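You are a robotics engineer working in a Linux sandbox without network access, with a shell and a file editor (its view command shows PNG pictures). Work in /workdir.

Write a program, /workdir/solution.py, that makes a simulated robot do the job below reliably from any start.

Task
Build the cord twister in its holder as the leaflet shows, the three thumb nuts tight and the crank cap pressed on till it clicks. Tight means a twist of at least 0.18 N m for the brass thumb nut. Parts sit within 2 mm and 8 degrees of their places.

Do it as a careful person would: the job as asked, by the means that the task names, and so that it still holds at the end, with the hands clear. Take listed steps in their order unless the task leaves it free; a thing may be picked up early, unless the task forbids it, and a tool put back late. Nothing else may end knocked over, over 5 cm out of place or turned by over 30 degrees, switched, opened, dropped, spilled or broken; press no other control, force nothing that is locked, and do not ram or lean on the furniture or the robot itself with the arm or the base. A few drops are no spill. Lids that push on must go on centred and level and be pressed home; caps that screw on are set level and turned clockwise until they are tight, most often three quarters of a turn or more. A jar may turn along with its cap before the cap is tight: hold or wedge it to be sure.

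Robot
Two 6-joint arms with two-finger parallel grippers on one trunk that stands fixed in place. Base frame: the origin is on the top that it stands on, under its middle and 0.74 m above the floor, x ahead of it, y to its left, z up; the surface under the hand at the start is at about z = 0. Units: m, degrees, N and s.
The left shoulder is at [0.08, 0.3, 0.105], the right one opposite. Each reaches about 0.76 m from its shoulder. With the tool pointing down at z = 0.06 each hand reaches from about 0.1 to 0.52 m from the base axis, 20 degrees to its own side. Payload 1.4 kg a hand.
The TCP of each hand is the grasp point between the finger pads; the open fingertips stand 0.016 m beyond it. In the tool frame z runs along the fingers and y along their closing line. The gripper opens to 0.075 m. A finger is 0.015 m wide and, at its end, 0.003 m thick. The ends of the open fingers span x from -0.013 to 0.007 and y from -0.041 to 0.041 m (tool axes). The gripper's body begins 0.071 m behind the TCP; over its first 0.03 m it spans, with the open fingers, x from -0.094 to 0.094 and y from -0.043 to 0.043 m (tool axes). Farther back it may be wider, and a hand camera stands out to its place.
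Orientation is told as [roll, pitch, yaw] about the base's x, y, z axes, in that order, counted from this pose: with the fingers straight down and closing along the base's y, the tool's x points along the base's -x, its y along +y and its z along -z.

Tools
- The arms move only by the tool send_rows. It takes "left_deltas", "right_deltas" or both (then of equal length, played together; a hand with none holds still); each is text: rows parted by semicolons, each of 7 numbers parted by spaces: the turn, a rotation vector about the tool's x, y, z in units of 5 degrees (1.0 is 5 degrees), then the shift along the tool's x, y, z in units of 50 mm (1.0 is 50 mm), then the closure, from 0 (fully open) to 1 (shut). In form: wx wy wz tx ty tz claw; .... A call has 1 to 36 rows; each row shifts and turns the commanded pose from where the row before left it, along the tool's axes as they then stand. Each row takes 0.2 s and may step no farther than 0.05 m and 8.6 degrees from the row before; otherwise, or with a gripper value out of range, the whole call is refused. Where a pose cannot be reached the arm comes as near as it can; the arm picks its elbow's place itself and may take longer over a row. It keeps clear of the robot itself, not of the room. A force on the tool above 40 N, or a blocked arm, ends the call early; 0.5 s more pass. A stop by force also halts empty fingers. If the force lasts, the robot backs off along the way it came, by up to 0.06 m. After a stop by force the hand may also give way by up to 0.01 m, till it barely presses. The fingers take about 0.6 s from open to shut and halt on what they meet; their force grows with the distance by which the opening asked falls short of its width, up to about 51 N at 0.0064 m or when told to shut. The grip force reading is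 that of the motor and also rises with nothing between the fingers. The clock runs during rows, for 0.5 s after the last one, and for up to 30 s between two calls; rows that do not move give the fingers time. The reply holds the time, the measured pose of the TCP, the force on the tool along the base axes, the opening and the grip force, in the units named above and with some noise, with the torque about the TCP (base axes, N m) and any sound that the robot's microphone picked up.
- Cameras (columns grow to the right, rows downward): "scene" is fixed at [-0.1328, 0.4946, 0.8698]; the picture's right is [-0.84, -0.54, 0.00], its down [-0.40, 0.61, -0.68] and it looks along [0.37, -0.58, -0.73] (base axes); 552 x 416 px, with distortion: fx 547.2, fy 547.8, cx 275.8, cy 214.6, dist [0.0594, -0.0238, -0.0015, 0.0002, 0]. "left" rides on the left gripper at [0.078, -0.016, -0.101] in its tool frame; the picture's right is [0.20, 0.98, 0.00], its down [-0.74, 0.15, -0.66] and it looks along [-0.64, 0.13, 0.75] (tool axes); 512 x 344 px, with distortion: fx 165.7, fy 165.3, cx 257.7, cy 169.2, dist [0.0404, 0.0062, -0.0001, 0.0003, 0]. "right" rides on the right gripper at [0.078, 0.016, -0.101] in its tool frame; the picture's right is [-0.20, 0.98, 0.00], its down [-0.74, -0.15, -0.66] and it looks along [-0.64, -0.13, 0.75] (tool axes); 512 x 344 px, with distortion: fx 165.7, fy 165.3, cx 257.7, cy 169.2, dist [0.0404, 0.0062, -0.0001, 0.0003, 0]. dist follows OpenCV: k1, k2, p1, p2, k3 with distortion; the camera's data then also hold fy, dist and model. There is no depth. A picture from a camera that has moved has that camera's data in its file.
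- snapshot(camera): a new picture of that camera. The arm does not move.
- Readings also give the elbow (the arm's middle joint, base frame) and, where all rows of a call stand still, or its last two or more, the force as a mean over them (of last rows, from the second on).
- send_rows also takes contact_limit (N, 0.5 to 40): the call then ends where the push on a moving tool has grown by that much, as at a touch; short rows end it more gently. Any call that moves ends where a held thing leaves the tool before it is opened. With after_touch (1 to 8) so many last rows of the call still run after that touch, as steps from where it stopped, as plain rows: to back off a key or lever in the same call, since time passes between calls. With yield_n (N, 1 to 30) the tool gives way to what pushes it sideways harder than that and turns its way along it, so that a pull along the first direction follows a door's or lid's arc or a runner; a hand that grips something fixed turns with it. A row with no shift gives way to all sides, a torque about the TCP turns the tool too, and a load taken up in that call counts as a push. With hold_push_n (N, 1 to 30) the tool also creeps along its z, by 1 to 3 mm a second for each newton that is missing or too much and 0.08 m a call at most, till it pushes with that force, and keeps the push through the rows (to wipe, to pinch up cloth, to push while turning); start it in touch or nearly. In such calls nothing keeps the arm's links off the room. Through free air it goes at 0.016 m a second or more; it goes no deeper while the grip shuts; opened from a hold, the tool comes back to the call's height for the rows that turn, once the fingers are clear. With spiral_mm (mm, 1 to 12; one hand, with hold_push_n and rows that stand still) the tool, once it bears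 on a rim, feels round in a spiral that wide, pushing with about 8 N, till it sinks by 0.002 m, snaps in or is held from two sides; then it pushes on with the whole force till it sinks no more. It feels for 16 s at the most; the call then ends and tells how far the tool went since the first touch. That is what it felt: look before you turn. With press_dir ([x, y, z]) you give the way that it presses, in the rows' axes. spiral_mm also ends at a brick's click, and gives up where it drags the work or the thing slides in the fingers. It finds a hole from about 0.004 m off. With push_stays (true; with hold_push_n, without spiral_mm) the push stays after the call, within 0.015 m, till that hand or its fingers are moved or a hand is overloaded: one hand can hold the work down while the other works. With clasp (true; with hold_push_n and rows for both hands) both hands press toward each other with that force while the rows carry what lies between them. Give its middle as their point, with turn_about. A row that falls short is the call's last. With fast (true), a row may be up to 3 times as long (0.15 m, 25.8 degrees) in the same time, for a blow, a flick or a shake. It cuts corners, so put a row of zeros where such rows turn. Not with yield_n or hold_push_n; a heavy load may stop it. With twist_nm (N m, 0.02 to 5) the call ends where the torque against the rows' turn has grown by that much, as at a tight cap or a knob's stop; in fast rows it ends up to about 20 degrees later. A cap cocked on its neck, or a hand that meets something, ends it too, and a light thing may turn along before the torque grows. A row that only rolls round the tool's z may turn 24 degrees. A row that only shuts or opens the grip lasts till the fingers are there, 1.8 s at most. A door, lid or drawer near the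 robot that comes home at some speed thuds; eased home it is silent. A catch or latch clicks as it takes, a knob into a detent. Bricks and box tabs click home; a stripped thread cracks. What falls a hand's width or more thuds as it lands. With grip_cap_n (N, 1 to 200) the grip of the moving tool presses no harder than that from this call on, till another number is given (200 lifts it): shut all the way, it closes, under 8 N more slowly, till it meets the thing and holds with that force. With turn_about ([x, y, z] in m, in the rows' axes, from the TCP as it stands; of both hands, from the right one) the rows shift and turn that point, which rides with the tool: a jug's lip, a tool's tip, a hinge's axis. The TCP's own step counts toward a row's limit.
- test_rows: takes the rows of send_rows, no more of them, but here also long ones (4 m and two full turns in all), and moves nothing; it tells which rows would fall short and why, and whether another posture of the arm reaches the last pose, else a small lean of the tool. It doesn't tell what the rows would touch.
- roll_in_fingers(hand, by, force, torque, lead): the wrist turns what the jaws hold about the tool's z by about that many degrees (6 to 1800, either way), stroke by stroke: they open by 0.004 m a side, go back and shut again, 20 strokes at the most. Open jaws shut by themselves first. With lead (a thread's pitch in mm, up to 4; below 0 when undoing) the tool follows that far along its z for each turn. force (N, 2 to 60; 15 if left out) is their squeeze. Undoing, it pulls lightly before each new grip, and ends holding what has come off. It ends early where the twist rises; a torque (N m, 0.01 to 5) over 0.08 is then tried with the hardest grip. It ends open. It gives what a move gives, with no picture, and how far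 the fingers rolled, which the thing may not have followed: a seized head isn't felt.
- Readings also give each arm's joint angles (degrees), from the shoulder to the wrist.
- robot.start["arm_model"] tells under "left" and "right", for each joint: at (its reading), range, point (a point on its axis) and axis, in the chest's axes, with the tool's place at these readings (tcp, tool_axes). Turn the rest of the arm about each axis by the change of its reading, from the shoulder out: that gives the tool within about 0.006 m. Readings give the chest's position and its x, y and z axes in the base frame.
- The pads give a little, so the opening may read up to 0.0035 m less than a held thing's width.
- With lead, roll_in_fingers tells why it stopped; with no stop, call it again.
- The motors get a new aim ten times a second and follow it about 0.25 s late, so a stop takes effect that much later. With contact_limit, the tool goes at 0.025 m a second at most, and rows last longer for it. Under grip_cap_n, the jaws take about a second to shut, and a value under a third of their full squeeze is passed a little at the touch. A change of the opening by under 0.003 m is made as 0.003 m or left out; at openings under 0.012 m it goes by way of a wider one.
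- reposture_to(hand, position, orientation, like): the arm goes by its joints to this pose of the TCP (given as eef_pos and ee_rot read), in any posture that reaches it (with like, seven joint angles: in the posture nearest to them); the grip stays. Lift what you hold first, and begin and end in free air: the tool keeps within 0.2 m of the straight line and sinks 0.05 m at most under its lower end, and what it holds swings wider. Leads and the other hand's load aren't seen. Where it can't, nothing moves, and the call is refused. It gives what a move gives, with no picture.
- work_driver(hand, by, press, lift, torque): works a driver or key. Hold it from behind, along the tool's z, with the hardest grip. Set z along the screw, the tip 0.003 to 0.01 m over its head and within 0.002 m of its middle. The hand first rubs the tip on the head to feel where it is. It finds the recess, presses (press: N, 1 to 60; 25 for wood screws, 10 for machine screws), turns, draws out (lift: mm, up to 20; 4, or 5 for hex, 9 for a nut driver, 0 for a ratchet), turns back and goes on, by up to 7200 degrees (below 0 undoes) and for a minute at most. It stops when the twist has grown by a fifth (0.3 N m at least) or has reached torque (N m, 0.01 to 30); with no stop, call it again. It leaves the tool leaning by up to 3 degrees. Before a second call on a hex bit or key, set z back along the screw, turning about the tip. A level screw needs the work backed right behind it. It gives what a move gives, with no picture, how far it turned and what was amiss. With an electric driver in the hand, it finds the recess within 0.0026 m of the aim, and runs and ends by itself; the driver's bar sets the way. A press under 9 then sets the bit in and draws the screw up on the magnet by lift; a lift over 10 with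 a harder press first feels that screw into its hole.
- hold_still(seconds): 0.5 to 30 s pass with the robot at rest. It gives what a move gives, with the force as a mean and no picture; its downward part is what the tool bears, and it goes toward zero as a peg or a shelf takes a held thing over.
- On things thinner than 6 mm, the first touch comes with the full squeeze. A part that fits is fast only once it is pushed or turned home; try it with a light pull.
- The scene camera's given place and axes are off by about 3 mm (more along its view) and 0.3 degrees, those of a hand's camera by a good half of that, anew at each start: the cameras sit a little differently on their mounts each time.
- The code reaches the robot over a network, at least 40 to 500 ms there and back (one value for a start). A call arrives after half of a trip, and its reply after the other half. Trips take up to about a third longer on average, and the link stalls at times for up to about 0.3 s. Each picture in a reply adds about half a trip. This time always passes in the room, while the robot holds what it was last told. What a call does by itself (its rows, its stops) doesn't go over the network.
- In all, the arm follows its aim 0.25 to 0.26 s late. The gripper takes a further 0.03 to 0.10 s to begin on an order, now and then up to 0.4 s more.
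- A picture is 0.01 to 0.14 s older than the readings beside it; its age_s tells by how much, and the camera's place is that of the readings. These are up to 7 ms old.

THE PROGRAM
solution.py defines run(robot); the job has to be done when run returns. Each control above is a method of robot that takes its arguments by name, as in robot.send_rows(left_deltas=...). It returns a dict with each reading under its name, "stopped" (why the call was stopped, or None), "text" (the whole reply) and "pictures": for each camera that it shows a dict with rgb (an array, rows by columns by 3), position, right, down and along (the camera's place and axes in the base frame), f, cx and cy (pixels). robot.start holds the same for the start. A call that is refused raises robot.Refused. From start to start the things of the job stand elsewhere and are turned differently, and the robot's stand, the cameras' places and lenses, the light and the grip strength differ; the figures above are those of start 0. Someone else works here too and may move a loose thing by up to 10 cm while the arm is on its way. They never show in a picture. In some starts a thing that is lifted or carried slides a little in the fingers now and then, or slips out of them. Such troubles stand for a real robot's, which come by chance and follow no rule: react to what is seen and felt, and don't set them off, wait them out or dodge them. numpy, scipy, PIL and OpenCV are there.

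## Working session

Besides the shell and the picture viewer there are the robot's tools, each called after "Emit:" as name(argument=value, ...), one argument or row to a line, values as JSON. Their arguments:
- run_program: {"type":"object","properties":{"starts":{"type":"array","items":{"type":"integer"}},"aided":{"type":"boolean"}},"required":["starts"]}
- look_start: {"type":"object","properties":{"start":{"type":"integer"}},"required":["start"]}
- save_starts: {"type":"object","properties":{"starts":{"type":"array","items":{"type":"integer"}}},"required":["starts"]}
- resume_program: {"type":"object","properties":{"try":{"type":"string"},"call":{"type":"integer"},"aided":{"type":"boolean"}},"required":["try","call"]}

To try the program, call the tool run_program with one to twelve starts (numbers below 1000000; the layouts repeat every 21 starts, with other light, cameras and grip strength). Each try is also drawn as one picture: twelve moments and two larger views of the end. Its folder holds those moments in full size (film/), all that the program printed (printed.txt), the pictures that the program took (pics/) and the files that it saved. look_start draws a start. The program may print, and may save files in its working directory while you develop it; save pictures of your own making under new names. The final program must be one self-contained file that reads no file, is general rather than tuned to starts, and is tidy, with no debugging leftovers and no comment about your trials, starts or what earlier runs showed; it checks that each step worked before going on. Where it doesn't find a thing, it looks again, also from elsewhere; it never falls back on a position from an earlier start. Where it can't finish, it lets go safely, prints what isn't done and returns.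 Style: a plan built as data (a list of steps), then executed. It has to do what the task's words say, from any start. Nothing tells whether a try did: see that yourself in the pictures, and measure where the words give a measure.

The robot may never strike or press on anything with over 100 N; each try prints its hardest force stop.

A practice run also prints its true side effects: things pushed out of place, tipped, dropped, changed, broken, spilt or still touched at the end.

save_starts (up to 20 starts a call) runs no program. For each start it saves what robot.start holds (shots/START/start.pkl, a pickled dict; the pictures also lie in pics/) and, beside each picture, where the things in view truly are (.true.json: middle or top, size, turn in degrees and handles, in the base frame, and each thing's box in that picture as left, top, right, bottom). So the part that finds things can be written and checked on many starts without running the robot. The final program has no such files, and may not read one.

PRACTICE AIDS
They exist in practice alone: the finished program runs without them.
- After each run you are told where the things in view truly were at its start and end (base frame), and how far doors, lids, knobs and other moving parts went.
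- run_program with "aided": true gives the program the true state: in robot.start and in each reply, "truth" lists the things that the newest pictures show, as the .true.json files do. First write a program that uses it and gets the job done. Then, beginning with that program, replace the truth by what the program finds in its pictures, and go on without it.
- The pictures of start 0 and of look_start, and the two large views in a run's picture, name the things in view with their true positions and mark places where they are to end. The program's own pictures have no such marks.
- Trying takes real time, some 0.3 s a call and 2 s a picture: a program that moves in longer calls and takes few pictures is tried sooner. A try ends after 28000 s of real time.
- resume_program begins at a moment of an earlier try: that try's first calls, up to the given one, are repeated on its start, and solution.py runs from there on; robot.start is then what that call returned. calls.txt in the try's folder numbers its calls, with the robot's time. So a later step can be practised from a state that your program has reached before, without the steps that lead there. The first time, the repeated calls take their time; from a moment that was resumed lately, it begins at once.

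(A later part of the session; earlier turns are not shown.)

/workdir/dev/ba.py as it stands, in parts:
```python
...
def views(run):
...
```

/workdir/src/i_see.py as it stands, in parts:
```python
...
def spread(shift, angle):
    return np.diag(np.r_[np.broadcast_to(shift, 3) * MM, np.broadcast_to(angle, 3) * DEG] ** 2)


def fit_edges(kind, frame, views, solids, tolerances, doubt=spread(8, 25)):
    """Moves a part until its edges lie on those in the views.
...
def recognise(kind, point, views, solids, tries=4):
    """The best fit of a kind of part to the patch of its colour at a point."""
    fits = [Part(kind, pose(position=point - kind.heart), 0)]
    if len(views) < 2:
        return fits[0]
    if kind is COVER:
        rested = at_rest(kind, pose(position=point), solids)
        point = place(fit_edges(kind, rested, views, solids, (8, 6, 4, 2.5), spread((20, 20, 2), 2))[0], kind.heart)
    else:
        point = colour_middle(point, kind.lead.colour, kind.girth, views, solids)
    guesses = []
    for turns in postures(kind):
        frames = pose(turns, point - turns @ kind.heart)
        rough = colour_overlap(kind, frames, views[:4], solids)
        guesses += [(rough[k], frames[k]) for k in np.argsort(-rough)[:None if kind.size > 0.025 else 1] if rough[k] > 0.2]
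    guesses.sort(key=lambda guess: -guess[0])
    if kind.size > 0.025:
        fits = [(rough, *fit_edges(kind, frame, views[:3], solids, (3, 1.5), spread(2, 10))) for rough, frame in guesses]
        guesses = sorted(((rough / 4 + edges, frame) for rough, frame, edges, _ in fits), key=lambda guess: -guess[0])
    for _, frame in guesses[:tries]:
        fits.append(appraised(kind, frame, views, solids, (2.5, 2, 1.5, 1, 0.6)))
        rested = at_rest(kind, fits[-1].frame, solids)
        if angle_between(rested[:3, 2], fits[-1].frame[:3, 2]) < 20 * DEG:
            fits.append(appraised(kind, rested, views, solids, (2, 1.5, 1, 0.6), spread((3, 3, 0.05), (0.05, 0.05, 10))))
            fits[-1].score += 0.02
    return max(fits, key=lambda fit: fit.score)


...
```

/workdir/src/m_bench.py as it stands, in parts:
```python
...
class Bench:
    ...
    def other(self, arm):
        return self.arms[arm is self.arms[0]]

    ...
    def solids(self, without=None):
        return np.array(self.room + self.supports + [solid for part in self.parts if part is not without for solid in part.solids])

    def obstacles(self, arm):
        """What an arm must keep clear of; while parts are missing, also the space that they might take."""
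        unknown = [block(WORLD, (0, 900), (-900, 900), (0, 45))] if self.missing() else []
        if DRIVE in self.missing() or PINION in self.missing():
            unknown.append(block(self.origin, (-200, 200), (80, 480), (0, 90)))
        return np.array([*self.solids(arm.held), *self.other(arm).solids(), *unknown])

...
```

```bash
cd /workdir; cat src/k_plan.py src/m_bench.py
```

```text
# ---------------------------------------------------------------- choosing a grasp

APPROACH = 35 * MM
LET_GO = 6 * MM
SPARE_OPENINGS = np.array([14, 8, 5]) * MM


@dataclass
class Move:
    """How one arm takes a part and where it brings it. The ways are offsets from the tool's poses."""

    arm: Arm
    part: Part
    grip: Grip
    hand: np.ndarray
    cost: float
    start: np.ndarray
    opening: float
    way_in: np.ndarray
    way_up: np.ndarray
    goal: np.ndarray
    way_out: np.ndarray

    @property
    def load(self):
        return Cloud(place(inverse(self.hand), self.part.kind.points))


def spins(count):
    return pose(axis_turn(2, np.arange(count) * 2 * math.pi / count))


@functools.lru_cache(maxsize=None)
def pinches(kind):
    """Ways to pinch a kind of part: the tool in its frame, the grips, and costs. Round parts are pinched along their y."""
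    found = []
    for grip in kind.grips:
        leans = np.arange(-180, 180, 7.5) if kind.round else np.arange(-45, 46, 7.5)
        heights = np.linspace(*grip.z, 3 + int(np.ptp(grip.z) / 16))
        lean, height, depth = (column.ravel() for column in np.meshgrid(np.radians(leans), heights, (5, 9, 12, 14)))
        rotations = axis_turn(1, lean) @ TOOL_DOWN
        hands = pose(rotations, (height[:, None] * UP - rotations[..., 2] * depth[:, None]) * MM)
        x, _, z = np.moveaxis(place(inverse(hands), np.linspace(*grip.z, 40)[:, None] * UP * MM), -1, 0) / MM
        contact = ((z < 15) & (z > -8) & (x < 5.5) & (x > -5 - (16 - z) / 3)).mean(1) * np.ptp(grip.z)
        costs = grip.dislike + 0.3 * ramp(contact, 14, 7) + 3 * ramp(contact, 6, 3) ** 2
        if grip.lean is not None:
            costs += np.abs(lean / DEG - grip.lean) / 8
        for spin in spins(1 if kind.round else 2 if grip.flat else 18):
            spun = shifted(spin @ hands, grip.x * MM * EX)
            good = (contact > 3) & (hand_cloud(round(grip.width + 3), 1).clearance(spun, kind.solids(WORLD)) > 0.9 * MM)
            found.append((spun[good], np.full(good.sum(), grip), costs[good]))
    return joined(found)


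def like_frames(kind, frame, count=24):
    """All frames in which a part would look as it does in this one."""
    if not kind.round:
        return frame[None]
    axis = frame[:3, 2]
    level = unit(np.cross(UP, axis) + 1e-6 * unit(np.cross(axis, frame[:3, 0])))
    frames = pose(np.stack([np.cross(level, axis), level, axis], 1), frame[:3, 3]) @ spins(count)
    return np.concatenate([frames, frames @ pose(TOOL_DOWN, kind.height * UP)]) if kind.either_way_up else frames


def tightness(room):
    """The cost of passing something closely."""
    return np.where(room > 0.6 * MM, 4 * ramp(room, 3.5 * MM, 0.6 * MM) ** 2 + 0.5 * ramp(room, 8 * MM, 0), np.inf)


def awkwardness(arm, tools):
    """The cost of tool poses for an arm: leaning, stretching, nearing the joints' limits, and a flat line of sight."""
    q = arm.joints(tools)
    slack = arm.slack(q)
    cost = (1.5 * ramp(slack, 9 * DEG, 2 * DEG) ** 2 + ramp(q[..., 2], 65 * DEG, 25 * DEG) + 0.2 * ramp(np.abs(q[..., 4]), 0, 60 * DEG)
            + 0.6 * (1 + tools[..., 2, 2]) + 2 * ramp(tools[..., 2, :3] @ arm.told_mount[:3, 3], 85 * MM, 10 * MM))
    return np.where(slack > 2 * DEG, cost, np.inf)


def clearest_way(arm, tool, ways, solids, opening, load=None):
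    """Of straight ways from a tool pose, the one of least cost, and that cost."""
    shares = np.array([0.15, 0.3, 0.5, 0.75, 1])[:, None]
    q = arm.joints(shifted(tool, np.array(ways)[:, None] * shares))
    room = arm.clearance(np.nan_to_num(q), solids, opening).reshape(len(ways), -1)
    costs = tightness(room.min(1)) + 2 * ramp(room[:, -1], 12 * MM, 0) + np.where(arm.slack(q).min(1) > DEG, 0, np.inf)
    if load:
        room = load.clearance(shifted(tool, np.array([0 * UP, *ways])[:, None] * shares), solids).reshape(-1, len(shares))
        costs += 3 * ramp(room[1:].min(1), min(room[0, 0], 0), min(room[0, 0], 0) - 3 * MM) + ramp(room[1:, -1], 8 * MM, 0)
    return ways[costs.argmin()], costs.min()


class Holds:
    """The costs for an arm of each pinch at each of some frames: to take a part there or, given a rise, to bring it there.

    The costs start as lower bounds. Only the promising ones are checked, first for room, then for ways in and out.
    """

    def __init__(self, arm, kind, frames, solids, rise=None, sweep=0):
        self.arm, self.kind, self.frames, self.solids, self.rise = arm, kind, frames, solids, rise
        self.hands, self.grips, costs = pinches(kind)
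        tilts = frames[:, 2] @ self.hands
        corners = np.concatenate([corners.reshape(-1, 3) for corners, _ in hand_pieces(0.02, arm.sign)])
        self.over_table = tightness((tilts[..., :3] @ corners.T).min(-1) + tilts[..., 3])
        pinch, frame = np.nonzero((tilts[..., 2] < -0.3) & (self.over_table < np.inf))
        tools = frames[frame] @ self.hands[pinch]
        own = awkwardness(arm, tools)
        own = own / 2 + costs[pinch] if rise is None else np.maximum(own, awkwardness(arm, shifted(tools, rise * UP)))
        for angle in np.linspace(0, sweep, 5)[1:] if sweep else ():
            own = np.maximum(own, awkwardness(arm, shifted(frames[frame] @ flat_pose(0, 0, angle) @ self.hands[pinch], rise * UP)))
        self.costs = np.full(tilts.shape[:2], np.inf)
        self.costs[pinch, frame] = own + self.over_table[pinch, frame]
        self.openings, self.ways = np.zeros(self.costs.shape), {}

    def check_room(self, pinch, frame):
        q = self.arm.joints(self.frames[frame] @ self.hands[pinch])
        openings = self.grips[pinch[0]].width * MM + (SPARE_OPENINGS if self.rise is None else np.array([LET_GO]))
        costs = np.array([tightness(self.arm.clearance(q, self.solids, opening)) + extra for opening, extra in zip(openings, (0, 0.6, 2))])
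        self.costs[pinch, frame] += costs.min(0) - self.over_table[pinch, frame]
        self.openings[pinch, frame] = openings[costs.argmin(0)]

    def check_ways(self, pinch, frame):
        arm, tool, width = self.arm, self.frames[frame] @ self.hands[pinch], self.grips[pinch].width * MM
        backs = [APPROACH * unit(share * UP - (1 - share) * tool[:3, 2]) for share in (0, 0.5, 1)]
        with_part = np.concatenate([self.solids, self.kind.solids(self.frames[frame])])
        empty, first = clearest_way(arm, tool, backs + [0.6 * way for way in backs], with_part, self.openings[pinch, frame])
        if self.rise is None:
            load = Cloud(place(inverse(self.hands[pinch]), self.kind.points))
            laden, second = clearest_way(arm, tool, [0.7 * way for way in backs[::-1]], self.solids, width, load)
        else:
            laden, second = clearest_way(arm, tool, [self.rise * UP], self.solids, width)
        self.ways[pinch, frame] = empty, laden
        self.costs[pinch, frame] += (first + second) / 2 - 0.5

    def best(self, other):
        """The best pinch and frame together with the holds at the move's other end; None if that took more checking."""
        total = self.costs + other.costs.min(1, keepdims=True)
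        best = np.unravel_index(total.argmin(), total.shape)
        if best in self.ways or total[best] == np.inf:
            return best
        if self.openings[best]:
            self.check_ways(*best)
        else:
            total[(self.openings > 0) | (self.grips != self.grips[best[0]])[:, None]] = np.inf
            self.check_room(*np.unravel_index(np.argsort(total, None, "stable")[:min(64, np.isfinite(total).sum())], total.shape))
        return None


def least_cost(take, bring):
    return (take.costs.min(1) + bring.costs.min(1)).min()


def best_move(part, takes, brings, limit=np.inf):
    """The cheapest move, given each arm's holds at both ends; None if there is none under the limit."""
    for _ in range(300):
        take, bring = min(zip(takes, brings), key=lambda ends: least_cost(*ends))
        if least_cost(take, bring) >= limit:
            return None
        first = take.best(bring)
        last = first and bring.best(take)
        if last and first[0] == last[0]:
            return Move(take.arm, part, take.grips[first[0]], take.hands[first[0]], least_cost(take, bring), take.frames[first[1]],
                        take.openings[first], *take.ways[first], bring.frames[last[1]], bring.ways[last][0])
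    return None


def resting_places(part, paddle, solids, random, count=260):
    """Frames in which a part could be put down: on free table or, if small, on the rack's high step."""
    kind = part.kind
    tilts = kind.rests + (180,) * int(part.frame[2, 2] < -0.7 and 0 in kind.rests)
    turns = axis_turn(2, random.uniform(0, 2 * math.pi, count)) @ axis_turn(1, np.radians(random.choice(tilts, count)))
    spots = random.uniform((-0.22, -0.28, 0), (-0.13, 0.32, 0), (count, 3))
    if kind.size < 0.02:
        spots[::3] = random.choice(RACK_SPOTS, len(spots[::3])) * MM
    spots = place(paddle, spots)
    frames = pose(turns, spots - turns @ kind.middle)
    frames[:, 2, 3] += spots[:, 2] - place(frames, kind.points)[..., 2].min(1)
    around = signed_distance(solids, place(frames, kind.middle))
    around[signed_distance(solids, spots - MM * UP) < 0] = np.inf
    return frames[around.min(1) > kind.size + 12 * MM]


def plan_move(arms, part, goals, rise, paddle, solids, random):
    """The next move that takes a part towards one of its goal frames, and whether it ends there.

    Where no single grasp serves well, the part is first put down elsewhere, turned so that the next grasp does.
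    """
    kind = part.kind
    takes = [Holds(arm, kind, like_frames(kind, part.frame), solids) for arm in arms]
    seats = [Holds(arm, kind, goals, solids, rise, kind.sweep * DEG) for arm in arms]
    best = best_move(part, takes, seats)
    direct, limit = True, best.cost - 2.5 if best else np.inf
    if limit < 1.5:
        return best, direct
    stops = [[[Holds(arm, kind, like_frames(kind, frame, 8 if abs(frame[2, 2]) > 0.9 else 2), solids, height) for arm in arms]
              for height in (15 * MM, None)] for frame in resting_places(part, paddle, solids, random)]

    def onward(stop):
        return min(min(map(least_cost, stop[1], seats)), 9 + 2 * min(np.sort(holds.costs.min(1))[:60].clip(0, 5).mean() for holds in stop[1]))

    for _ in range(min(25, len(stops))):
        bounds = [min(map(least_cost, takes, stop[0])) + onward(stop) for stop in stops]
        if min(bounds) >= limit - 0.3:
            break
        stop = stops.pop(np.argmin(bounds))
        move = best_move(part, takes, stop[0], limit - onward(stop))
        if move:
            best_move(part, stop[1], seats, limit - move.cost)
            if move.cost + onward(stop) < limit:
                best, direct, limit = move, False, move.cost + onward(stop)
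    return best, direct


# ---------------------------------------------------------------- the bench

PARKED = {"right": np.radians((-45, -40, 118, 50, 0, 0)), "left": np.radians((45, -40, 118, 50, 0, 0))}
SURVEY = {
    "right": ((-14, -24, 116, 80, 8, 46), (-26, 10, 88, 78, -10, 100), (-66, -24, 116, 72, 8, 98),
              (22, -2, 106, 48, -6, 110), (46, 30, 64, 78, -14, 112), (56, -26, 116, 72, 2, -56),
              (46, 34, 52, 80, 8, -12), (-24, -8, 118, 82, 34, -74), (-58, 38, 58, 70, 40, -80),
              (-40, 24, 74, 78, 20, -90), (-8, 16, 76, 80, -4, -112), (-22, 14, 80, 82, -4, -50),
              (-4, -18, 112, 78, -8, -40)),
    "left": ((-70, 46, 34, 82, 6, -82), (-64, -32, 120, 70, 2, 62), (-34, 10, 84, 82, 10, 114),
             (-28, 40, 56, 76, -42, 108), (-56, -20, 112, 74, -2, 24), (-30, 8, 88, 74, -4, -18),
             (-40, -8, 106, 74, 10, -58), (-28, 14, 84, 70, 16, -104), (-34, 4, 102, 40, 10, -108),
             (-52, 38, 58, 76, 32, -114), (-80, 24, 68, 82, 0, -94))}


SURE, LIKELY, FAINT = 0.64, 0.47, 0.3


class Bench:
    """The two arms and all that is known of what stands on the table."""

    def __init__(self, robot):
        self.arms = [Arm(robot, side) for side in ("right", "left")]
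        self.random = np.random.default_rng(0)
        self.origin, self.paddle, self.rack = WORLD, None, None
        self.room, self.supports, self.parts, self.views = [], [TABLE], [], []

    def other(self, arm):
        return self.arms[arm is self.arms[0]]

    @property
    def free_arms(self):
        return [arm for arm in self.arms if not arm.held]

    def loose(self, kind=None):
        return [part for part in self.parts if not part.seated and part.kind in ((kind,) if kind else KINDS)]

    def missing(self):
        return [kind for kind in KINDS if sum(part.kind is kind for part in self.parts) < kind.count]

    def solids(self, without=None):
        return np.array(self.room + self.supports + [solid for part in self.parts if part is not without for solid in part.solids])

    def obstacles(self, arm):
        """What an arm must keep clear of; while parts are missing, also the space that they might take."""
        unknown = [block(WORLD, (0, 900), (-900, 900), (0, 45))] if self.missing() else []
        if DRIVE in self.missing() or PINION in self.missing():
            unknown.append(block(self.origin, (-200, 200), (80, 480), (0, 90)))
        return np.array([*self.solids(arm.held), *self.other(arm).solids(), *unknown])

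    def park(self, arm):
        if not arm.held and arm.effort(PARKED[arm.side]) > 0.1:
            arm.travel(PARKED[arm.side], self.obstacles(arm))

    def go(self, arm, q, load=None, rest=1):
        """Moves an arm to joint positions, with the other one out of its way."""
        self.park(self.other(arm))
        arm.travel(q, self.obstacles(arm), load, rest)

    def look(self, arm):
        view = arm.look()
        view.arm_solids = np.array(self.other(arm).solids())
        return view

    def look_at(self, target, distance, elevations, unlike=(), along=None, arms=None):
        """Takes a picture of a point: from a side other than those of the given views, or along an axis."""
        choices = []
        for arm in arms or self.free_arms:
            q, eyes = arm.viewpoints(target, (distance, distance + 0.09), elevations)
            sights = unit(eyes - target)
            cost = 0.25 * arm.effort(q) + 8 * norm(eyes - target) + 0.6 * (arm.effort(PARKED[arm.side]) < 0.1)
            cost += sum(3 * ramp(angle_between(sights, view.eye - target), 70 * DEG, 0) ** 2 for view in unlike)
            cost += 0 if along is None else 5 * (1 - np.abs(sights @ along))
            solids = self.obstacles(arm) if self.other(arm).held else np.delete(self.obstacles(arm), self.span_of_other(arm), 0)
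            hiding = self.solids()[signed_distance(self.solids(), target) > 3 * MM]
            for some in np.array_split(np.argsort(cost), 1 + len(cost) // 32):
                clear = [k for k in some[arm.clearance(q[some], solids) > 14 * MM] if in_sight(hiding, eyes[k], target[None], 6 * MM)[0]]
                if clear:
                    choices.append((cost[clear[0]], arm, q[clear[0]]))
                    break
        if not choices:
            return []
        _, arm, q = min(choices, key=lambda choice: choice[0])
        self.go(arm, q, rest=2)
        return [self.look(arm)]

    def survey(self):
        """Looks over the table with both hands, finds the paddle and the boards, and learns where the arms truly are."""
        for arm in self.arms:
            arm.follow([arm.q - (0, 14 * DEG, 0, 0, 0, 0), PARKED[arm.side]])
        for arm in self.arms:
            for q in np.radians(SURVEY[arm.side]):
                arm.follow([q], rest=2)
                self.views.append(self.look(arm))
            arm.follow([PARKED[arm.side]])
        self.find_origin()
        for arm in self.arms:
            close = []
            for elevations in ((55, 85), (35, 55), (25, 40), (45, 70), (25, 45)):
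                close += self.look_at(place(self.origin, DECK * MM * UP), 0.11, elevations, close, arms=[arm])
            self.views += close
        self.anchor(Survey(self.arms, self.views), (2, 1.5, 1, 0.7, 0.6, 0.5, 0.4))
        self.find_boards()

    def find_origin(self):
        survey = Survey(self.arms, self.views)
        survey.adjust((8, 6, 4, 3, 2, 1.5, 1, 0.7))
        self.origin, match = find_paddle(self.views)
        if match < 0.5:
            raise Unfinished("the paddle was not found in its holder")
        survey.carry(pose(position=-self.origin[2, 3] * UP))
        self.origin[2, 3] = 0
        for tolerances in ((3, 2, 2), (1.5, 1), (1, 0.7)):
            self.anchor(survey, tolerances)
        self.room, self.supports = room_solids(self.origin), [TABLE] + holder_solids(self.origin)

    def anchor(self, survey, tolerances):
        """Ties the views to the paddle's edges, then turns the whole solution so that the arms' feet are where they belong."""
        solids = PADDLE.solids(self.origin)
        survey.adjust(tolerances, lambda view, tolerance: paddle_equations(view, self.origin, solids, tolerance))
        right, left = (arm.foot + arm.errors[6:9] for arm in self.arms)
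        motion = pose(position=BASE_X * EX) @ inverse(flat_pose(*(right + left)[:2] / 2, math.atan2(right[0] - left[0], left[1] - right[1])))
        survey.carry(motion)
        self.origin = motion @ self.origin
        self.paddle = Part(PADDLE, self.origin, seated=True)
        self.parts = [self.paddle]

    def find_boards(self):
        """Learns each camera's colour cast from the grey table, and finds the loose boards beside the holder."""
        ground = level_grid((0.12, 0.2), (-0.35, 0.2), 6 * MM).reshape(-1, 3)
        for arm in self.arms:
            shown = [(view, view.project(ground[view.local(ground)[:, 2] > 0])) for view in self.views if view.arm is arm]
            colours = np.concatenate([sample(view.rgb, pixels[view.shows(pixels)]) for view, pixels in shown])
            arm.tint = np.median(colours / colours[:, 1:2].clip(1), 0)
        self.room, self.supports = room_solids(self.origin), [TABLE] + holder_solids(self.origin)
        for kind in (TRAY, RACK):
            views = nearest_views(self.views, place(self.origin, kind.heart + 0.06 * UP), self.solids(), 12)
            self.rack = fit_edges(kind, self.origin, views, self.solids(), (8, 8, 6, 4, 3, 2, 1.5, 1), spread((20, 20, 0.05), (0.05, 0.05, 8)))[0]
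            self.supports += kind.solids(self.rack)

    def admit(self, part):
        """Takes a found part into stock, unless it is known already or there are enough better ones of its kind."""
        if part.score > FAINT and all(signed_distance(other.solids, part.heart).min() > MM for other in self.parts):
            self.parts.append(part)
            if sum(other.kind is part.kind for other in self.parts) > part.kind.count:
                self.parts.remove(min(self.loose(part.kind), key=lambda other: other.score))

    def search(self, views):
        """Finds missing parts in some views, and looks closely at the doubtful finds."""
        def wanted():
            return {kind.lead.colour for kind in self.missing() + [part.kind for part in self.loose() if part.score < LIKELY]}

        bearers = self.supports + [solid for part in self.parts if part.seated for solid in part.solids]
        for vote, colour, point in colour_leads(views, lying_places(self.origin, self.solids(), bearers), sorted(wanted()), self.solids()):
            if colour in wanted() and vote > 0.2 and all(signed_distance(part.solids, point).min() > 4 * MM for part in self.parts):
                self.admit(identify(colour, point, views, self.solids()))
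        for part in sorted(self.loose(), key=lambda part: part.heart[1]):
            if part.score < LIKELY:
                self.inspect(part, views)

    def inspect(self, part, views=()):
        """Looks at a part from close by and recognises it anew. Gives what was found, if anything."""
        self.parts.remove(part)
        close, found = [], part
        for heights in (((55, 88), (30, 55)), ((25, 45), (40, 70))):
            for elevations in heights:
                along = found.frame[:3, 2] if found.kind is CAP and elevations is heights[0] else None
                close += self.look_at(part.heart, 0.09 + 1.2 * part.kind.size, (25, 88) if along is not None else elevations, close, along)
            found = identify(part.kind.lead.colour, part.heart, [*close, *views], self.solids())
            if found.score > SURE or found.score < FAINT / 2:
                break
        found.inspected = True
        if found.score > (FAINT + LIKELY) / 2:
            found.score = max(found.score, LIKELY)
            self.admit(found)
        return found if found in self.parts else None
```

```bash
cd /workdir; cat dev/exp.py dev/off.py dev/rec.py dev/ld.py tmp/t51.py; cat dev/last.sh dev/show.py dev/pall.sh
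```

```text
"experiment helpers for resumed runs"
import sys;sys.path.insert(0,'/workdir/dev')
from off import *
def restore(robot,run,state=None):
    b=ready('/workdir/runs/'+run); r=Rec(robot); b.robot=r; b.r=r; b.parts=truth_parts(b); b.fixtures=list(b.S); b.rng=np.random.default_rng(0); b.pics=[]
    for a in b.arms: a.robot=r; a.note(robot.start); a.command=a.told_pose(PARKED[a.side])
    if state:
        D=pickle.load(open('/workdir/runs/'+state,'rb'))
        for p,(F,s) in zip(b.parts,D['parts']): p.frame=F; p.seated=s
        for a in b.arms: a.command,a.claw=D[a.side]
        b.extra=D.get('extra')
    b.skip=None; r.cmds=[]
    def spy(a):
        play=a.play
        def f(P,**o): s=play(P,**o); r.cmds.append((a.side,a.told_joints(a.command),a.q,np.r_[a.force,a.reply[a.side+'_ft_torque']],o,s)); return s
        a.play=f
    for a in b.arms: spy(a)
    b.obstacles=lambda arm:np.array(b.fixtures+b.other(arm).solids()+[s for p in b.parts if p is not b.skip for s in p.solids])
    return b
def save(b,name,extra=None):
    pickle.dump(dict(parts=[(p.frame,p.seated) for p in b.parts],extra=extra,**{a.side:(a.command,a.claw) for a in b.arms}),open(name+'.pkl','wb')); b.r.log('STATE',name,'call',b.r.n)
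def look(b,arm):
    v=arm.look(); v.arm_solids=np.array(arm.solids()[:-5]+b.other(arm).solids()); b.pics.append(v); return v
def side(b,o,z=115,size=.15):
    v=look(b,o); b.shots.append(around(v,place(b.paddle,z*MM*UP),size,300,.8)[0])
def still(b,part=None): return np.array(b.fixtures+[s for p in b.parts if p is not part for s in p.solids])
def realign(old,new,kind):
    if not kind.round: return new
    if new[:3,2]@old[:3,2]<0: new=new@pose(TOOL_DOWN,kind.height*UP)
    return pose(shortest_turn(old[:3,2],new[:3,2])@old[:3,:3],new[:3,3])
def rot6(R): return np.kron(np.eye(2),R)
def fetch(b,m,**grip):
    a,p,k=m.arm,m.part,m.part.kind; b.park(b.other(a)); a.claw=1-m.opening/OPEN; pick=m.start@m.hand
    b.go(a,a.joints(shifted(pick,m.way_in)),rest=1); v=look(b,a); S=still(b,p)
    F,sc,_=fit_edges(k,p.frame,[v],S,(2.5,1.6,1,.7,.5),spread((2,2,.3),(.3,.3,3) if abs(p.frame[2,2])>.999 else 1.5)); F=realign(m.start,F,k)
    b.r.log('refit',k.name,difference(F,m.start)/U6,'%.2f'%sc); pick=F@m.hand; b.shots.append(draw(v,k,F,size=max(.05,2.4*k.size),out=300))
    a.glide(shifted(pick,.25*m.way_in),stride=12*MM); a.settle(pick,.8*MM); e=difference(a.tool,pick)/U6
    a.set_jaws(0,**grip); b.r.log('grip',e,'open %.1f'%(a.opening/MM),a.reply[a.side+'_finger_force'],'after',difference(a.tool,pick)/U6)
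    H=inverse(a.tool)@F; H=pose(shortest_turn(H[:3,2],H[:3,2]*(1,0,1))@H[:3,:3],H[:3,3]); H[1,3]-=place(H,(m.grip.x*MM,0,np.mean(m.grip.z)*MM))[1]; m.hand=inverse(H)
    b.skip=p; a.glide(shifted(a.tool,m.way_up))
def hover(b,m,rise):
    a=m.arm; T=shifted(m.goal@m.hand,rise*UP); a.travel(a.joints(T),b.obstacles(a),m.load,1)
def sight(b,m):
    a=m.arm; v=look(b,a); S=np.concatenate([still(b,m.part),m.part.kind.solids(a.tool@inverse(m.hand))]); v.arm_solids=np.zeros((0,16))
    register(v,b.paddle,[p for p in b.parts if p.seated and p.kind in (COVER,SPACER)],S); return v,v.pose@inverse(a.mount)
def inhand(b,m):
    a,k=m.arm,m.part.kind; v,T=sight(b,m); F=T@inverse(m.hand); R=rot6(T[:3,:3]); D=R@spread((1,.6,1),(.7,2,.7))@R.T+spread((0,0,1.5),0)
    G,sc,C=fit_edges(k,F,[v],still(b,m.part),(2.5,1.6,1,.7,.5),D); G=realign(F,G,k); A=np.c_[np.eye(3),np.cross(np.eye(3),G[:3,3]-place(G,k.heart)).T]; m.doubt=A@C@A.T
    b.r.log('inhand reg',difference(T,a.tool)[:3]/MM,'fit',R.T@difference(G,F)/U6,'%.2f'%sc,'sd',np.sqrt(np.diag(m.doubt))/MM); m.hand=inverse(G)@T; m.off=T[:3,3]-a.tool[:3,3]
    b.shots.append(draw(v,k,G,size=max(.05,2.4*k.size),out=300))
def where(b,m,see=False): return difference((sight(b,m)[1] if see else shifted(m.arm.tool,m.off))@inverse(m.hand),m.goal)/U6
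def release(b,m):
    a=m.arm; a.trim=np.zeros(3); T=a.tool; a.glide(T); a.set_jaws(m.grip.width*MM+LET_GO); a.glide(shifted(T,m.way_out)); m.part.frame=m.goal; m.part.seated=True; b.skip=None
def main(f):
    def run(robot):
        B=[]
        try: f(robot,B)
        except Exception: print(traceback.format_exc()[-900:])
        if B:
            b=B[0]; pickle.dump(b.r.cmds,open('cmds.pkl','wb')); pickle.dump([freeze(v) for v in b.pics],open('pics.pkl','wb'))
            if b.shots: sheet([cv2.resize(s,(300,300)) for s in b.shots],min(5,len(b.shots)),'shots.png')
    return run
def begin(robot,B,*a):
    b=restore(robot,*a); b.shots=[]; B.append(b); return b


def peck(b,m,mouth,force=2.5,n=10,need=2.5,reach=.9,twist=0):
    a=m.arm; tip=inverse(m.hand)[:3,3]; E=b.rng.multivariate_normal(np.zeros(3),m.doubt/MM**2*1.5+.3*np.eye(3),3000); W=np.ones(len(E)); T=m.goal@m.hand
    a.trim=-m.off; a.settle(shifted(T,(mouth+4)*MM*UP-m.off*0),9*MM,tip,0); w=where(b,m,True); a.trim=a.trim+.7*([0,0,mouth+4]-w[:3])*MM; b.r.log('hover',w-[0,0,mouth+4,0,0,0])
    for k in range(n):
        c=-E[b.rng.choice(len(E),150,p=W/W.sum())]; aim=c[(np.exp(-dot((c[:,None]+E)[...,:2],(c[:,None]+E)[...,:2])/2)@W).argmax()]; aim[2]=-W@E[:,2]/W.sum(); at=shifted(T,(aim+mouth*UP)*MM)
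        rows=[a.aim(shifted(at,z*MM*UP)) for z in (4,4,2.6,1.3,0)]+[a.aim(at,-UP*force*s,tip) for s in (.33,.66,1,1)]
        a.move([*between(a.command,rows[0],4*MM),*rows[1:]]); w=where(b,m,True)-[0,0,mouth,0,0,0]; b.r.log('peck',k,aim,w,a.force)
        if w[2]-aim[2]<-need: m.at=w[:2]; return True
        W*=(1-.85*ramp(norm((E+w[:3])[:,:2]),reach+.4,reach-.4))*(np.exp(-(E[:,2]+w[2])**2/2/.7**2)+.02)**(1 if k==0 else .2); a.trim=a.trim+.5*(aim-w[:3])*(1,1,0)*MM
    return False
def sink(b,m,force=3,z=0,spin=0,stride=3,see=True):
    a=m.arm; T=shifted(m.goal@flat_pose(0,0,spin*DEG)@m.hand,np.array([*m.at,z])*MM); a.glide(T,stride=stride*MM,rest=2,push=-UP*force,point=inverse(m.hand)[:3,3]); w=where(b,m,see); b.r.log('sink',force,z,spin,w,a.force,a.reply[a.side+'_ft_torque'][2]); return w
def after(b,m):
    a=m.arm; v=look(b,a); v.arm_solids=np.zeros((0,16)); register(v,b.paddle,[],still(b)); k=m.part.kind; G,sc,_=fit_edges(k,m.goal,[v],still(b,m.part),(2.5,1.6,1,.7,.5),spread((.3,.3,3),.5))
    b.r.log('after',difference(G,m.goal)/U6,'%.2f'%sc); b.shots.append(draw(v,k,m.goal,size=max(.06,2.4*k.size),out=300))

ln=lambda T:np.degrees(np.arccos(-T[2,2])); tl=lambda F:np.degrees(np.arccos(np.clip(F[2,2],-1,1)))
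def say(b,m): b.r.log('MOVE',m.part.kind.name,m.arm.side,'%.1f'%m.cost,'grip',m.grip.width,inverse(m.hand)[:3,3]/MM,'leans %d %d'%(ln(m.start@m.hand),ln(m.goal@m.hand)),'camx %.1f'%(m.goal@m.hand)[2,0],m.goal[:3,3]/MM)
def relay(b,m):
    a=m.arm; p=m.part; k=p.kind
    fetch(b,m); hover(b,m,15*MM); a.glide(shifted(m.goal@m.hand,-.5*MM*UP),stride=5*MM,rest=1); release(b,m); p.seated=False
    v=look(b,a); F,sc,_=fit_edges(k,p.frame,[v],still(b,p),(4,2.5,1.6,1,.7,.5),spread((4,4,.5),(3,3,8))); F=realign(p.frame,F,k); b.r.log('laid',difference(F,p.frame)/U6,'%.2f'%sc); p.frame=F; b.shots.append(draw(v,k,F,size=max(.05,2.4*k.size),out=300))
def ready_move(b,p,i,rise,arms=None,G=None):
    for _ in range(4):
        m,direct=plan_move(arms or b.arms,p,seat_goals(b,p.kind,i) if G is None else G,rise,b.paddle,still(b,p),b.rng); say(b,m)
        if direct: return m
        relay(b,m)
def of(b,k): return [p for p in b.parts if p.kind is k]
def resume_move(b,p):
    side,hand,goal,way_out,off,doubt=b.extra; a=[a for a in b.arms if a.side==side][0]; b.skip=p
    m=Move(a,p,p.kind.grips[0],hand,0,None,0,None,None,goal,way_out); m.off=off; m.doubt=doubt; return m
def keep(b,m,name): save(b,name,(m.arm.side,m.hand,m.goal,m.way_out,m.off,m.doubt))
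def phases(b,v,m=None):
    o=[]
    for p in of(b,PINION):
        ph,c=tooth_phase(PINION,b.paddle@pose(position=place(inverse(b.paddle),p.frame[:3,3])),[v],np.array(list(b.S)+(DRIVE.solids(v.pose@inverse(m.arm.mount)@inverse(m.hand)) if m else []))); o.append('%.1f(%.2f)'%(ph/DEG,c))
    if m:
        F=v.pose@inverse(m.arm.mount)@inverse(m.hand); ph,c=tooth_phase(DRIVE,F,[v],b.S); o.append('drive %.1f(%.2f)'%(wrap(ph+yaw_of(F)-yaw_of(b.paddle),15*DEG)/DEG,c))
    b.r.log('phases',*o)
def top_view(b,a,z=77):
    b.park(b.other(a)); v=b.look_at(a,place(b.paddle,z*MM*UP),(.12,.15),(78,90)); b.pics.append(v); register(v,b.paddle,[],still(b)); return v
def seat_phases(b,v):
    P=[tooth_phase(PINION,b.paddle@pose(position=place(inverse(b.paddle),p.frame[:3,3])),[v],b.S) for p in of(b,PINION)]; b.r.log('phases',np.array(P)/[DEG,1]); return np.array(P)[:,0]
def spin_part(b,p,angle,arms):
    k=p.kind; S=still(b,p); F=like_frames(k,p.frame); T=[Holds(a,k,F,S) for a in arms]
    for t in T: t.costs[t.grips!=k.grips[1]]=np.inf
    m=best_move(p,T,T); a=m.arm; m.way_out=m.way_in; say(b,m); pick=m.start@m.hand; a.claw=1-m.opening/OPEN
    b.go(a,a.joints(shifted(pick,m.way_in)),rest=1); a.glide(shifted(pick,.25*m.way_in),stride=12*MM); a.settle(pick,.8*MM); a.set_jaws(0); t0=a.tool
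    a.glide(turned_about(pick,p.frame[:3,3],angle*UP),rest=1); e=angle-difference(a.tool,t0)[5]; a.glide(turned_about(pick,p.frame[:3,3],(angle+e)*UP),rest=1); b.r.log('spun',angle/DEG,e/DEG,difference(a.tool,t0)/U6); release(b,m)
def tr(b,*names): b.r.log('truth',[(t['name'][-5:],[round(x*1000) for x in t['centre']],t['yaw'],t['tilt']) for t in b.r.truth if t['name'] in names])
def stroke_range(b,m,zs=(0,14)):
    a=m.arm; az=np.arange(-180,180,5); S=still(b,m.part); ok=np.ones(len(az),bool)
    for z in zs:
        q=a.joints(shifted(m.goal@pose(axis_turn(2,np.radians(az)))@m.hand,z*MM*UP)); ok&=(a.slack(q)>5*DEG)&(a.clearance(np.nan_to_num(q),S,34*MM)>.5*MM)
    k=''.join(map(str,np.r_[ok,ok].astype(int))); best=max(k.split('0'),key=len); i=k.find(best); return az[0]+5*i,az[0]+5*(i+len(best)-1)
def nt(b,m):
    g=place(inverse(b.M),m.goal[:3,3]); return [([round(x*1000) for x in t['centre']],t['yaw'],t['tilt']) for t in b.r.truth if t['name']==m.part.kind.name and norm(t['centre'][:2]-g[:2])<.02]
def at_spin(m,sp,z): return shifted(m.goal@flat_pose(0,0,sp*DEG)@m.hand,z*MM*UP)
def sweep(b,m,s0,s1,z0,z1,push=0,step=8,**o):
    a=m.arm; n=int(np.ceil(abs(s1-s0)/step)); tip=inverse(m.hand)[:3,3]
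    return a.play([a.aim(at_spin(m,s0+(s1-s0)*k/n,z0+(z1-z0)*k/n),-UP*push,tip) for k in range(1,n+1)],**o)
def tq(a): return a.reply[a.side+'_ft_torque'][2]
def pad(b): return [([round(x*1000) for x in t['centre']],t['yaw'],t['tilt']) for t in b.r.truth if t['name']=='gear cover']
import sys,pickle,time;sys.path.insert(0,'/workdir/dev')
import ld;sol=ld.load_src();from sol import *
np.set_printoptions(precision=2,suppress=True,linewidth=200)
U6=np.array([MM]*3+[DEG]*3)
def views005(run):
    L=pickle.load(open(run+'/log.pkl','rb')); s=L[0][1]; B={a:Body(a,s) for a in('right','left')}; V=[]
    for t,r in L:
        if t.startswith('snap') and 'scene' not in t:
            a=t.split()[1]; v=View(r['pictures'][a],B.get(a)); v.tag=t; v.truth=r.get('truth'); v.name=a
            v.q=v.arm.told_joints(v.arm.read_pose(r)); v.opening=r[a+'_opening']; v.pose=v.arm.told_mount
            cover_up(v,[skin(c,10) for c,_ in hand_pieces(v.opening,v.arm.sign)[:-2]],5); v.pose=v.told
            V.append(v)
    return s,B,V
def ortho(v,xr,yr,z,res):
    P=level_grid(xr,yr,res,z)[::-1,::-1]; uv=v.project(P)
    return sample(v.rgb,uv),v.shows(uv)
def gridded(im,xr,yr,res,step,x0=0,y0=0):
    im=np.ascontiguousarray(im[...,::-1]).astype(np.uint8); H,W=im.shape[:2]
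    for x in np.arange(np.ceil(xr[0]/step),xr[1]/step)*step:
        r=int(round(H-1-(x-xr[0])/res)); cv2.putText(im,'%d'%round(x*1000),(0,r+4),0,0.4,(0,0,255),1)
        for y in np.arange(np.ceil(yr[0]/step),yr[1]/step)*step:
            c=int(round(W-1-(y-yr[0])/res)); cv2.circle(im,(c,r),1,(255,0,0),-1); cv2.putText(im,'%d'%round(y*1000),(c-12,10),0,0.4,(0,0,255),1)
    return im
def zoom(v,k,box=None,gamma=1):
    "enlarged BGR crop and a function that draws world points in it"
    x0,y0,x1,y1=box or (0,0,*v.size)
    M=np.array([[k,0,-k*x0],[0,k,-k*y0]],float); im=cv2.warpAffine(v.rgb[...,::-1],M,(int((x1-x0)*k),int((y1-y0)*k)),flags=cv2.INTER_CUBIC)
    if gamma!=1: im=(255*(im/255.)**gamma).astype(np.uint8)
    def dots(P,c=(0,255,0),r=0):
        for p in (v.project(P)-[x0,y0])*k: cv2.circle(im,(int(round(p[0])),int(round(p[1]))),r,c,-1)
    return im,dots
def around(v,p,size,out=300,gamma=1):
    c=v.project(p); h=size/2*v.focal[0]/v.local(p)[2]
    return zoom(v,(out+.01)/(2*h),(c[0]-h,c[1]-h,c[0]+h,c[1]+h),gamma)
def sheet(ims,n,path='/workdir/tmp/a.png'):
    ims=list(ims); ims+=[0*ims[0]]*(-len(ims)%n); cv2.imwrite(path,np.vstack([np.hstack(ims[i:i+n]) for i in range(0,len(ims),n)]))
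from rec import *
NAMES=('brass bush','pinion spindle','spacer','drive gear','gear cover','twister crank','brass thumb nut','crank cap')
def true_frame(paddle):
    "world-from-truth"
    y=round((paddle[1,3]+.005)/.05)*.05-.005; return paddle@inverse(flat_pose(.348,y,0))
def load(run):
    D=pickle.load(open(run+'/data.pkl','rb'))
    class R: start=D['start']
    b=Bench(R); A={a.side:a for a in b.arms}
    for a in b.arms: a.errors=D['errors'][a.side]; a.q=PARKED[a.side]
    b.paddle=D['paddle']; b.views=[thaw(d,sol,A) for d in D['views']]; b.close=[thaw(d,sol,A) for d in D['close']]; b.D=D
    M=true_frame(b.paddle); T={}
    for v in b.views:
        for t in getattr(v,'truth',None) or []:
            if 'centre' in t: T[(t['name'],tuple(np.round(np.array(t['centre'])/.003)))]=dict(t,at=place(M,t['centre']))
    b.truth=list(T.values()); b.M=M; return b
def median_ortho(V,F,xr,yr,z,res,far=.36):
    P=place(F,level_grid(xr,yr,res,z)[::-1,::-1]); A=[]
    for v in V:
        uv=v.project(P); im=sample(v.rgb,uv); d=v.eye-P; r=norm(d)
        im[~v.shows(uv)|(r>far)|(d[...,2]<.45*r)|(v.local(P)[...,2]<0)]=np.nan
        if np.isfinite(im).any(): A.append(im.astype(np.float16))
    A=np.sort(np.array(A),0); n=np.isfinite(A).sum(0)
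    return np.nan_to_num(np.take_along_axis(A,(n//2)[None].clip(0,len(A)-1),0)[0]).astype(np.float32)

def fit_model(model,x,spread,views_list,tols=(2,1.5,1,.7,.5,.5,.4),favour=None):
    "model(x,k,view)->(P,T,solids) for data set k; generic numeric edge fit"
    x=np.array(x,float); x0=x.copy(); sp=np.array(spread,float)
    for tol in tols:
        H=np.diag(sp**-2); g=(x0-x)/sp**2; sup=[]
        for k,V in enumerate(views_list):
            for v in V:
                P,T,S=model(x,k,v); ok=in_sight(S,v.eye,P)&v.shows(v.project(P))&(v.local(P)[:,2]>.03)&(norm(P-v.eye)<.3)
                if ok.sum()<3: continue
                J,o,s=edge_equations(v,P[ok],T[ok],tol,favour or (lambda l,r:np.ones(l.shape[:-1]))); sup.append(s)
                A=np.zeros((len(o),len(x)))
                for j in getattr(model,'cols',lambda k:range(len(x)))(k):
                    d=np.zeros(len(x)); d[j]=1e-3; A[:,j]=dot(J,(model(x+d,k,v)[0]-P)[ok])/1e-3
                H+=A.T@A; g+=A.T@o
        x+=np.linalg.solve(H,g)
    return x,np.sqrt(np.diag(np.linalg.inv(H))),np.concatenate(sup).mean()
def rect(F,x0,x1,y0,y1,z,n=14):
    C=np.array([(x0,y0,z),(x1,y0,z),(x1,y1,z),(x0,y1,z),(x0,y0,z)])*MM; t=(np.arange(n)[:,None]+.5)/n
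    return place(F,np.concatenate([a+t*(b-a) for a,b in zip(C,C[1:])])),np.repeat(unit(np.diff(C,axis=0)),n,0)@F[:3,:3].T
KIND=dict(zip(NAMES,(BUSH,PINION,SPACER,DRIVE,COVER,CRANK,NUT,CAP)))
def fixtures(F): return [s for f in (room_solids,holder_solids,rack_solids,tray_solids,paddle_solids) for s in f(F)]
def ready(run):
    b=load(run); G=level_grid((.12,.2),(-.35,.2),.006).reshape(-1,3)
    for a in b.arms:
        c=np.concatenate([sample(v.rgb,v.project(G))[v.shows(v.project(G))&(v.local(G)[:,2]>0)] for v in b.views if v.arm is a]); a.tint=np.median(c/c[:,1:2].clip(1),0)
    for v in b.views+b.close: v.__dict__.setdefault('arm_solids',np.zeros((0,16)))
    F=pickle.load(open(run+'/boards.pkl','rb')); b.sup=np.array(RACK.solids(F['rack'])+TRAY.solids(F['tray'])+holder_solids(b.paddle)+paddle_solids(b.paddle)+[block(WORLD,(-200,900),(-900,900),(-100,0))])
    b.S=np.r_[b.sup[:-1],room_solids(b.paddle)]; return b
def draw(v,kind,F,size=None,out=200,gamma=.7):
    im,d=around(v,place(F,kind.middle),size or 2.6*kind.size+.006,out,gamma); P,T,s=kind.outline(place(inverse(F),v.eye)); d(place(F,P)); return im
def centre(kind,F):
    P=kind.points; return place(F,(P.min(0)+P.max(0))/2)
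def cases(name):
    L=pickle.load(open('/workdir/tmp/close_%s.pkl'%name,'rb'))
    for e in L:
        for k in('close','far'): e[k]=[thaw(d,sol) for d in e[k]]
        e['S']=np.array(fixtures(e['paddle']))
    return L
def truth_frame(kind,t,M):
    R=axis_turn(2,np.radians(t['yaw']))@axis_turn(0,np.radians(t['tilt'])); P=kind.points; c=(P.min(0)+P.max(0))/2
    return M@pose(R,np.array(t['centre'])-R@c)
def truth_parts(b,truth=None):
    P=[]
    for t in truth or b.truth:
        if t['name'] in KIND and 'centre' in t:
            k=KIND[t['name']]; F=truth_frame(k,t,b.M)
            if k is COVER: F=F@flat_pose(0,0,90*DEG)
            P.append(Part(k,F))
    return P
SEATS={BUSH:[(*at,51) for at in BUSH_HOLES],PINION:[(*at,31.5) for at in BUSH_HOLES],DRIVE:[(0,0,51)],SPACER:[(*at,59) for at in STUDS],COVER:[(0,0,87)],NUT:[(*at,92) for at in STUDS],CRANK:[(0,0,110)],CAP:[(0,0,122)]}
RISE={BUSH:8,PINION:36,DRIVE:10,SPACER:47,COVER:44,NUT:14,CRANK:21,CAP:9}
def seat_goals(b,kind,i):
    n={COVER:3}.get(kind,24); return b.paddle@pose(axis_turn(2,np.arange(n)*2*np.pi/n),np.array(SEATS[kind][i])*MM)
"""Dev recorder: wraps the robot, logs calls to out.txt, keeps truth."""
import sys,pickle,time,traceback,copy,numpy as np
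sys.path.insert(0,'/workdir/dev')
class Rec:
    def __init__(s,robot):
        s.r=robot; s.start=robot.start; s.Refused=robot.Refused; s.f=open('out.txt','w',buffering=1); s.n=0; s.truth=robot.start.get('truth'); s.t=0; s.calls=[]
    def log(s,*a): print('%4d %6.1f'%(s.n,s.t),*a,file=s.f)
    def __getattr__(s,name):
        def call(**kw):
            r=getattr(s.r,name)(**kw); s.n+=1; s.t=r.get('t',s.t)
            if r.get('truth'): s.truth=r['truth']
            ex=[l for l in r['text'].split('\n') if not l.startswith(('t:','left_','right_','chest','right joints','left joints','taken'))]
            if ex or r['stopped']: s.log('   !',name,{k:v for k,v in kw.items() if 'deltas' not in k},r['stopped'],ex)
            s.calls.append((s.n,name,kw,{k:v for k,v in r.items() if k not in('pictures','truth')}))
            return r
        return call
def freeze(v):
    d={k:x for k,x in v.__dict__.items() if k not in('arm','rgb','open')}; d['side']=v.arm.side if v.arm else None
    import cv2; d['png']=cv2.imencode('.png',v.rgb)[1]; d['open']=np.packbits(v.open); return d
def thaw(d,sol,arms=None):
    import cv2; v=sol.View.__new__(sol.View); v.__dict__.update({k:x for k,x in d.items() if k!='png'}); v.rgb=cv2.imdecode(d['png'],1)
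    v.open=np.unpackbits(d['open']).reshape(v.rgb.shape[:2]).astype(bool); v.arm=arms and arms[d['side']]; return v
import glob,os
def load_src(upto="z"):
    ns={'__name__':'sol'}
    import sys,types
    m=types.ModuleType('sol'); sys.modules['sol']=m
    for f in sorted(glob.glob('/workdir/src/*.py')):
        if os.path.basename(f)[0]<=upto: exec(compile(open(f).read(),f,'exec'),m.__dict__)
    return m
import sys;sys.path.insert(0,'dev')
import ld;sol=ld.load_src();from sol import *
from rec import *
import glob
np.set_printoptions(precision=1,suppress=True,linewidth=200)
NAMES=('brass bush','pinion spindle','spacer','drive gear','gear cover','twister crank','brass thumb nut','crank cap'); KIND=dict(zip(NAMES,(BUSH,PINION,SPACER,DRIVE,COVER,CRANK,NUT,CAP)))
for run in sorted(glob.glob('runs/008_*'))[int(sys.argv[1])::2]:
    D=pickle.load(open(run+'/data.pkl','rb')); t0=time.process_time()
    class R: start=D['start']
    b=Bench(R); A={a.side:a for a in b.arms}; V=[thaw(d,sol,A) for d in D['views']]
    for v in V: v.pose=v.arm.camera(v.q); v.arm_solids=np.zeros((0,16)); v.__dict__.pop('white',None)
    b.views=V[:24]; b.find_origin(); b.views=V
    for v in V[24:]: v.pose=v.arm.camera(v.q)
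    b.anchor(Survey(b.arms,b.views),(2,1.5,1,.7,.6,.5,.4)); b.find_boards(); t1=time.process_time(); ins=[]
    b.inspect=lambda p,v=():ins.append(p); b.search(b.views)
    M=b.origin@inverse(flat_pose(.348,round((b.origin[1,3]+.005)/.05)*.05-.005,0)); T={(t['name'],tuple(np.round(np.array(t['centre'])/.003))):t for v in V for t in getattr(v,'truth',None) or [] if t['name'] in KIND and 'centre' in t}; E=[]; o=[]
    for t in T.values():
        k=KIND[t['name']]; c=(k.points.min(0)+k.points.max(0))/2; m=[(norm(place(p.frame,c)-place(M,t['centre'])),p) for p in b.parts if p.kind is k]; d,p=min(m,key=lambda x:x[0]) if m else (1,None)
        if d>.012: o.append('MISS '+k.name[-4:]); continue
        E.append(d/MM); tilt=tilt_of(p.frame)/DEG; e=abs(tilt-t['tilt']); e=min(e,abs(180-tilt-t['tilt'])) if k is SPACER else e
        if e>6: o.append('%s %.2f t%d/%d'%(k.name[-4:],p.score,tilt,t['tilt']))
    print(run[9:],'%.0f+%.0fs'%(t1-t0,time.process_time()-t1),b.origin[:2,3]/MM,'%.1f'%(yaw_of(b.origin)/DEG),'err',np.percentile(E,(50,90,100)),o,'inspect',['%s %.2f'%(p.kind.name[-4:],p.score) for p in ins],'unsure',sum(p.score<SURE for p in b.parts),flush=True)
d=$(ls -d /workdir/runs/* | tail -1); echo $d; python - "$d" ${1:-260} <<'P'
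import re,sys
t=open(sys.argv[1]+'/out.txt').read()
t=re.sub(r'\n(?! *\d+ +\d+\.\d )',' ',t); t=re.sub(r' +',' ',t).replace('[ ','[').replace(' ]',']').replace('np.float64','')
for l in t.split('\n'): print(l.strip()[:int(sys.argv[2])])
P
cp $d/shots.png /workdir/tmp/a.png 2>/dev/null
import re,sys
t=open(sys.argv[1]+'/out.txt').read()
t=re.sub(r'\n(?! *\d+ +\d+\.\d )',' ',t); t=re.sub(r' +',' ',t).replace('[ ','[').replace(' ]',']').replace('np.float64','')
for l in t.split('\n'): print(l.strip()[:int(sys.argv[2])])
export OMP_NUM_THREADS=1 OPENBLAS_NUM_THREADS=1; cd /workdir; (python tmp/p1.py 008_start2 008_start3 008_start9 008_start10 008_start11 008_start12 008_start13 > tmp/o1.txt 2>&1 &  python tmp/p1.py 007_start0 007_start1 007_start4 007_start6 007_start7 008_start14 > tmp/o2.txt 2>&1; wait); cat tmp/o1.txt tmp/o2.txt
```

```bash
cd /workdir; python - <<'E'
import re
p='src/i_see.py'; s=open(p).read()
s=s.replace("""        fits = [(rough, *fit_edges(kind, frame, views[:3], solids, (3, 1.5), spread(2, 10))) for rough, frame in guesses]
        guesses = sorted(((rough / 4 + edges, frame) for rough, frame, edges, _ in fits), key=lambda guess: -guess[0])
""","""        quick = [(rough, *fit_edges(kind, frame, views[:3], solids, (3, 1.5), spread(2, 10))) for rough, frame in guesses]
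        guesses = sorted(((rough / 4 + edges, frame) for rough, frame, edges, _ in quick), key=lambda guess: -guess[0])
""")
open(p,'w').write(s)
p='src/m_bench.py'; s=open(p).read()
s=s.replace('''    def obstacles(self, arm):
        """What an arm must keep clear of; while parts are missing, also the space that they might take."""
''','''    def obstacles(self, arm, parked=False):
        """What an arm must keep clear of; while parts are missing, also the space that they might take."""
''')
s=s.replace('''        return np.array([*self.solids(arm.held), *self.other(arm).solids(), *unknown])
''','''        other = self.other(arm)
        return np.array([*self.solids(arm.held), *(other.solids() if other.held or not parked else ()), *unknown])
''')
s=s.replace("""            solids = self.obstacles(arm) if self.other(arm).held else np.delete(self.obstacles(arm), self.span_of_other(arm), 0)
""","""            solids = self.obstacles(arm, parked=True)
""")
open(p,'w').write(s)
E
export OMP_NUM_THREADS=1 OPENBLAS_NUM_THREADS=1; (python tmp/t51.py 0 > tmp/o1.txt 2>&1 & python tmp/t51.py 1 > tmp/o2.txt 2>&1; wait); cat tmp/o1.txt tmp/o2.txt
```

```text
start10 19+69s [ 336.4 -162.2] -1.6 err [0.6 1.2 1.6] [] inspect [] unsure 0
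start12 18+80s [ 341.1 -104. ] 0.2 err [0.7 1.1 2.9] ['MISS  nut'] inspect [] unsure 3
start14 19+75s [342.  -60.3] -0.3 err [0.8 1.4 2.2] ['ndle 0.59 t89/96'] inspect [] unsure 4
start3 18+77s [ 342.3 -251.8] 0.7 err [0.7 1.4 1.7] [] inspect [] unsure 2
start11 18+102s [338.  -48.2] 1.6 err [1.7 3.8 6.7] ['MISS ndle', 'MISS ndle', 'gear 0.68 t6/0', ' nut 0.62 t28/0', ' cap 0.66 t179/0', 'MISS acer'] inspect ['ndle 0.31', 'ndle 0.32', 'acer 0.39'] unsure 8
start13 17+75s [ 349.4 -108.8] -0.7 err [0.5 1.  1.4] [] inspect [] unsure 5
start2 18+79s [336.5 -49.3] 1.0 err [0.9 1.1 1.6] [' cap 0.62 t89/0'] inspect [] unsure 3
start9 18+110s [346.3 -46.8] 1.8 err [1.1 2.9 3.3] ['ndle 0.58 t73/90', 'bush 0.39 t89/0', ' nut 0.71 t44/51'] inspect ['bush 0.39'] unsure 4
```

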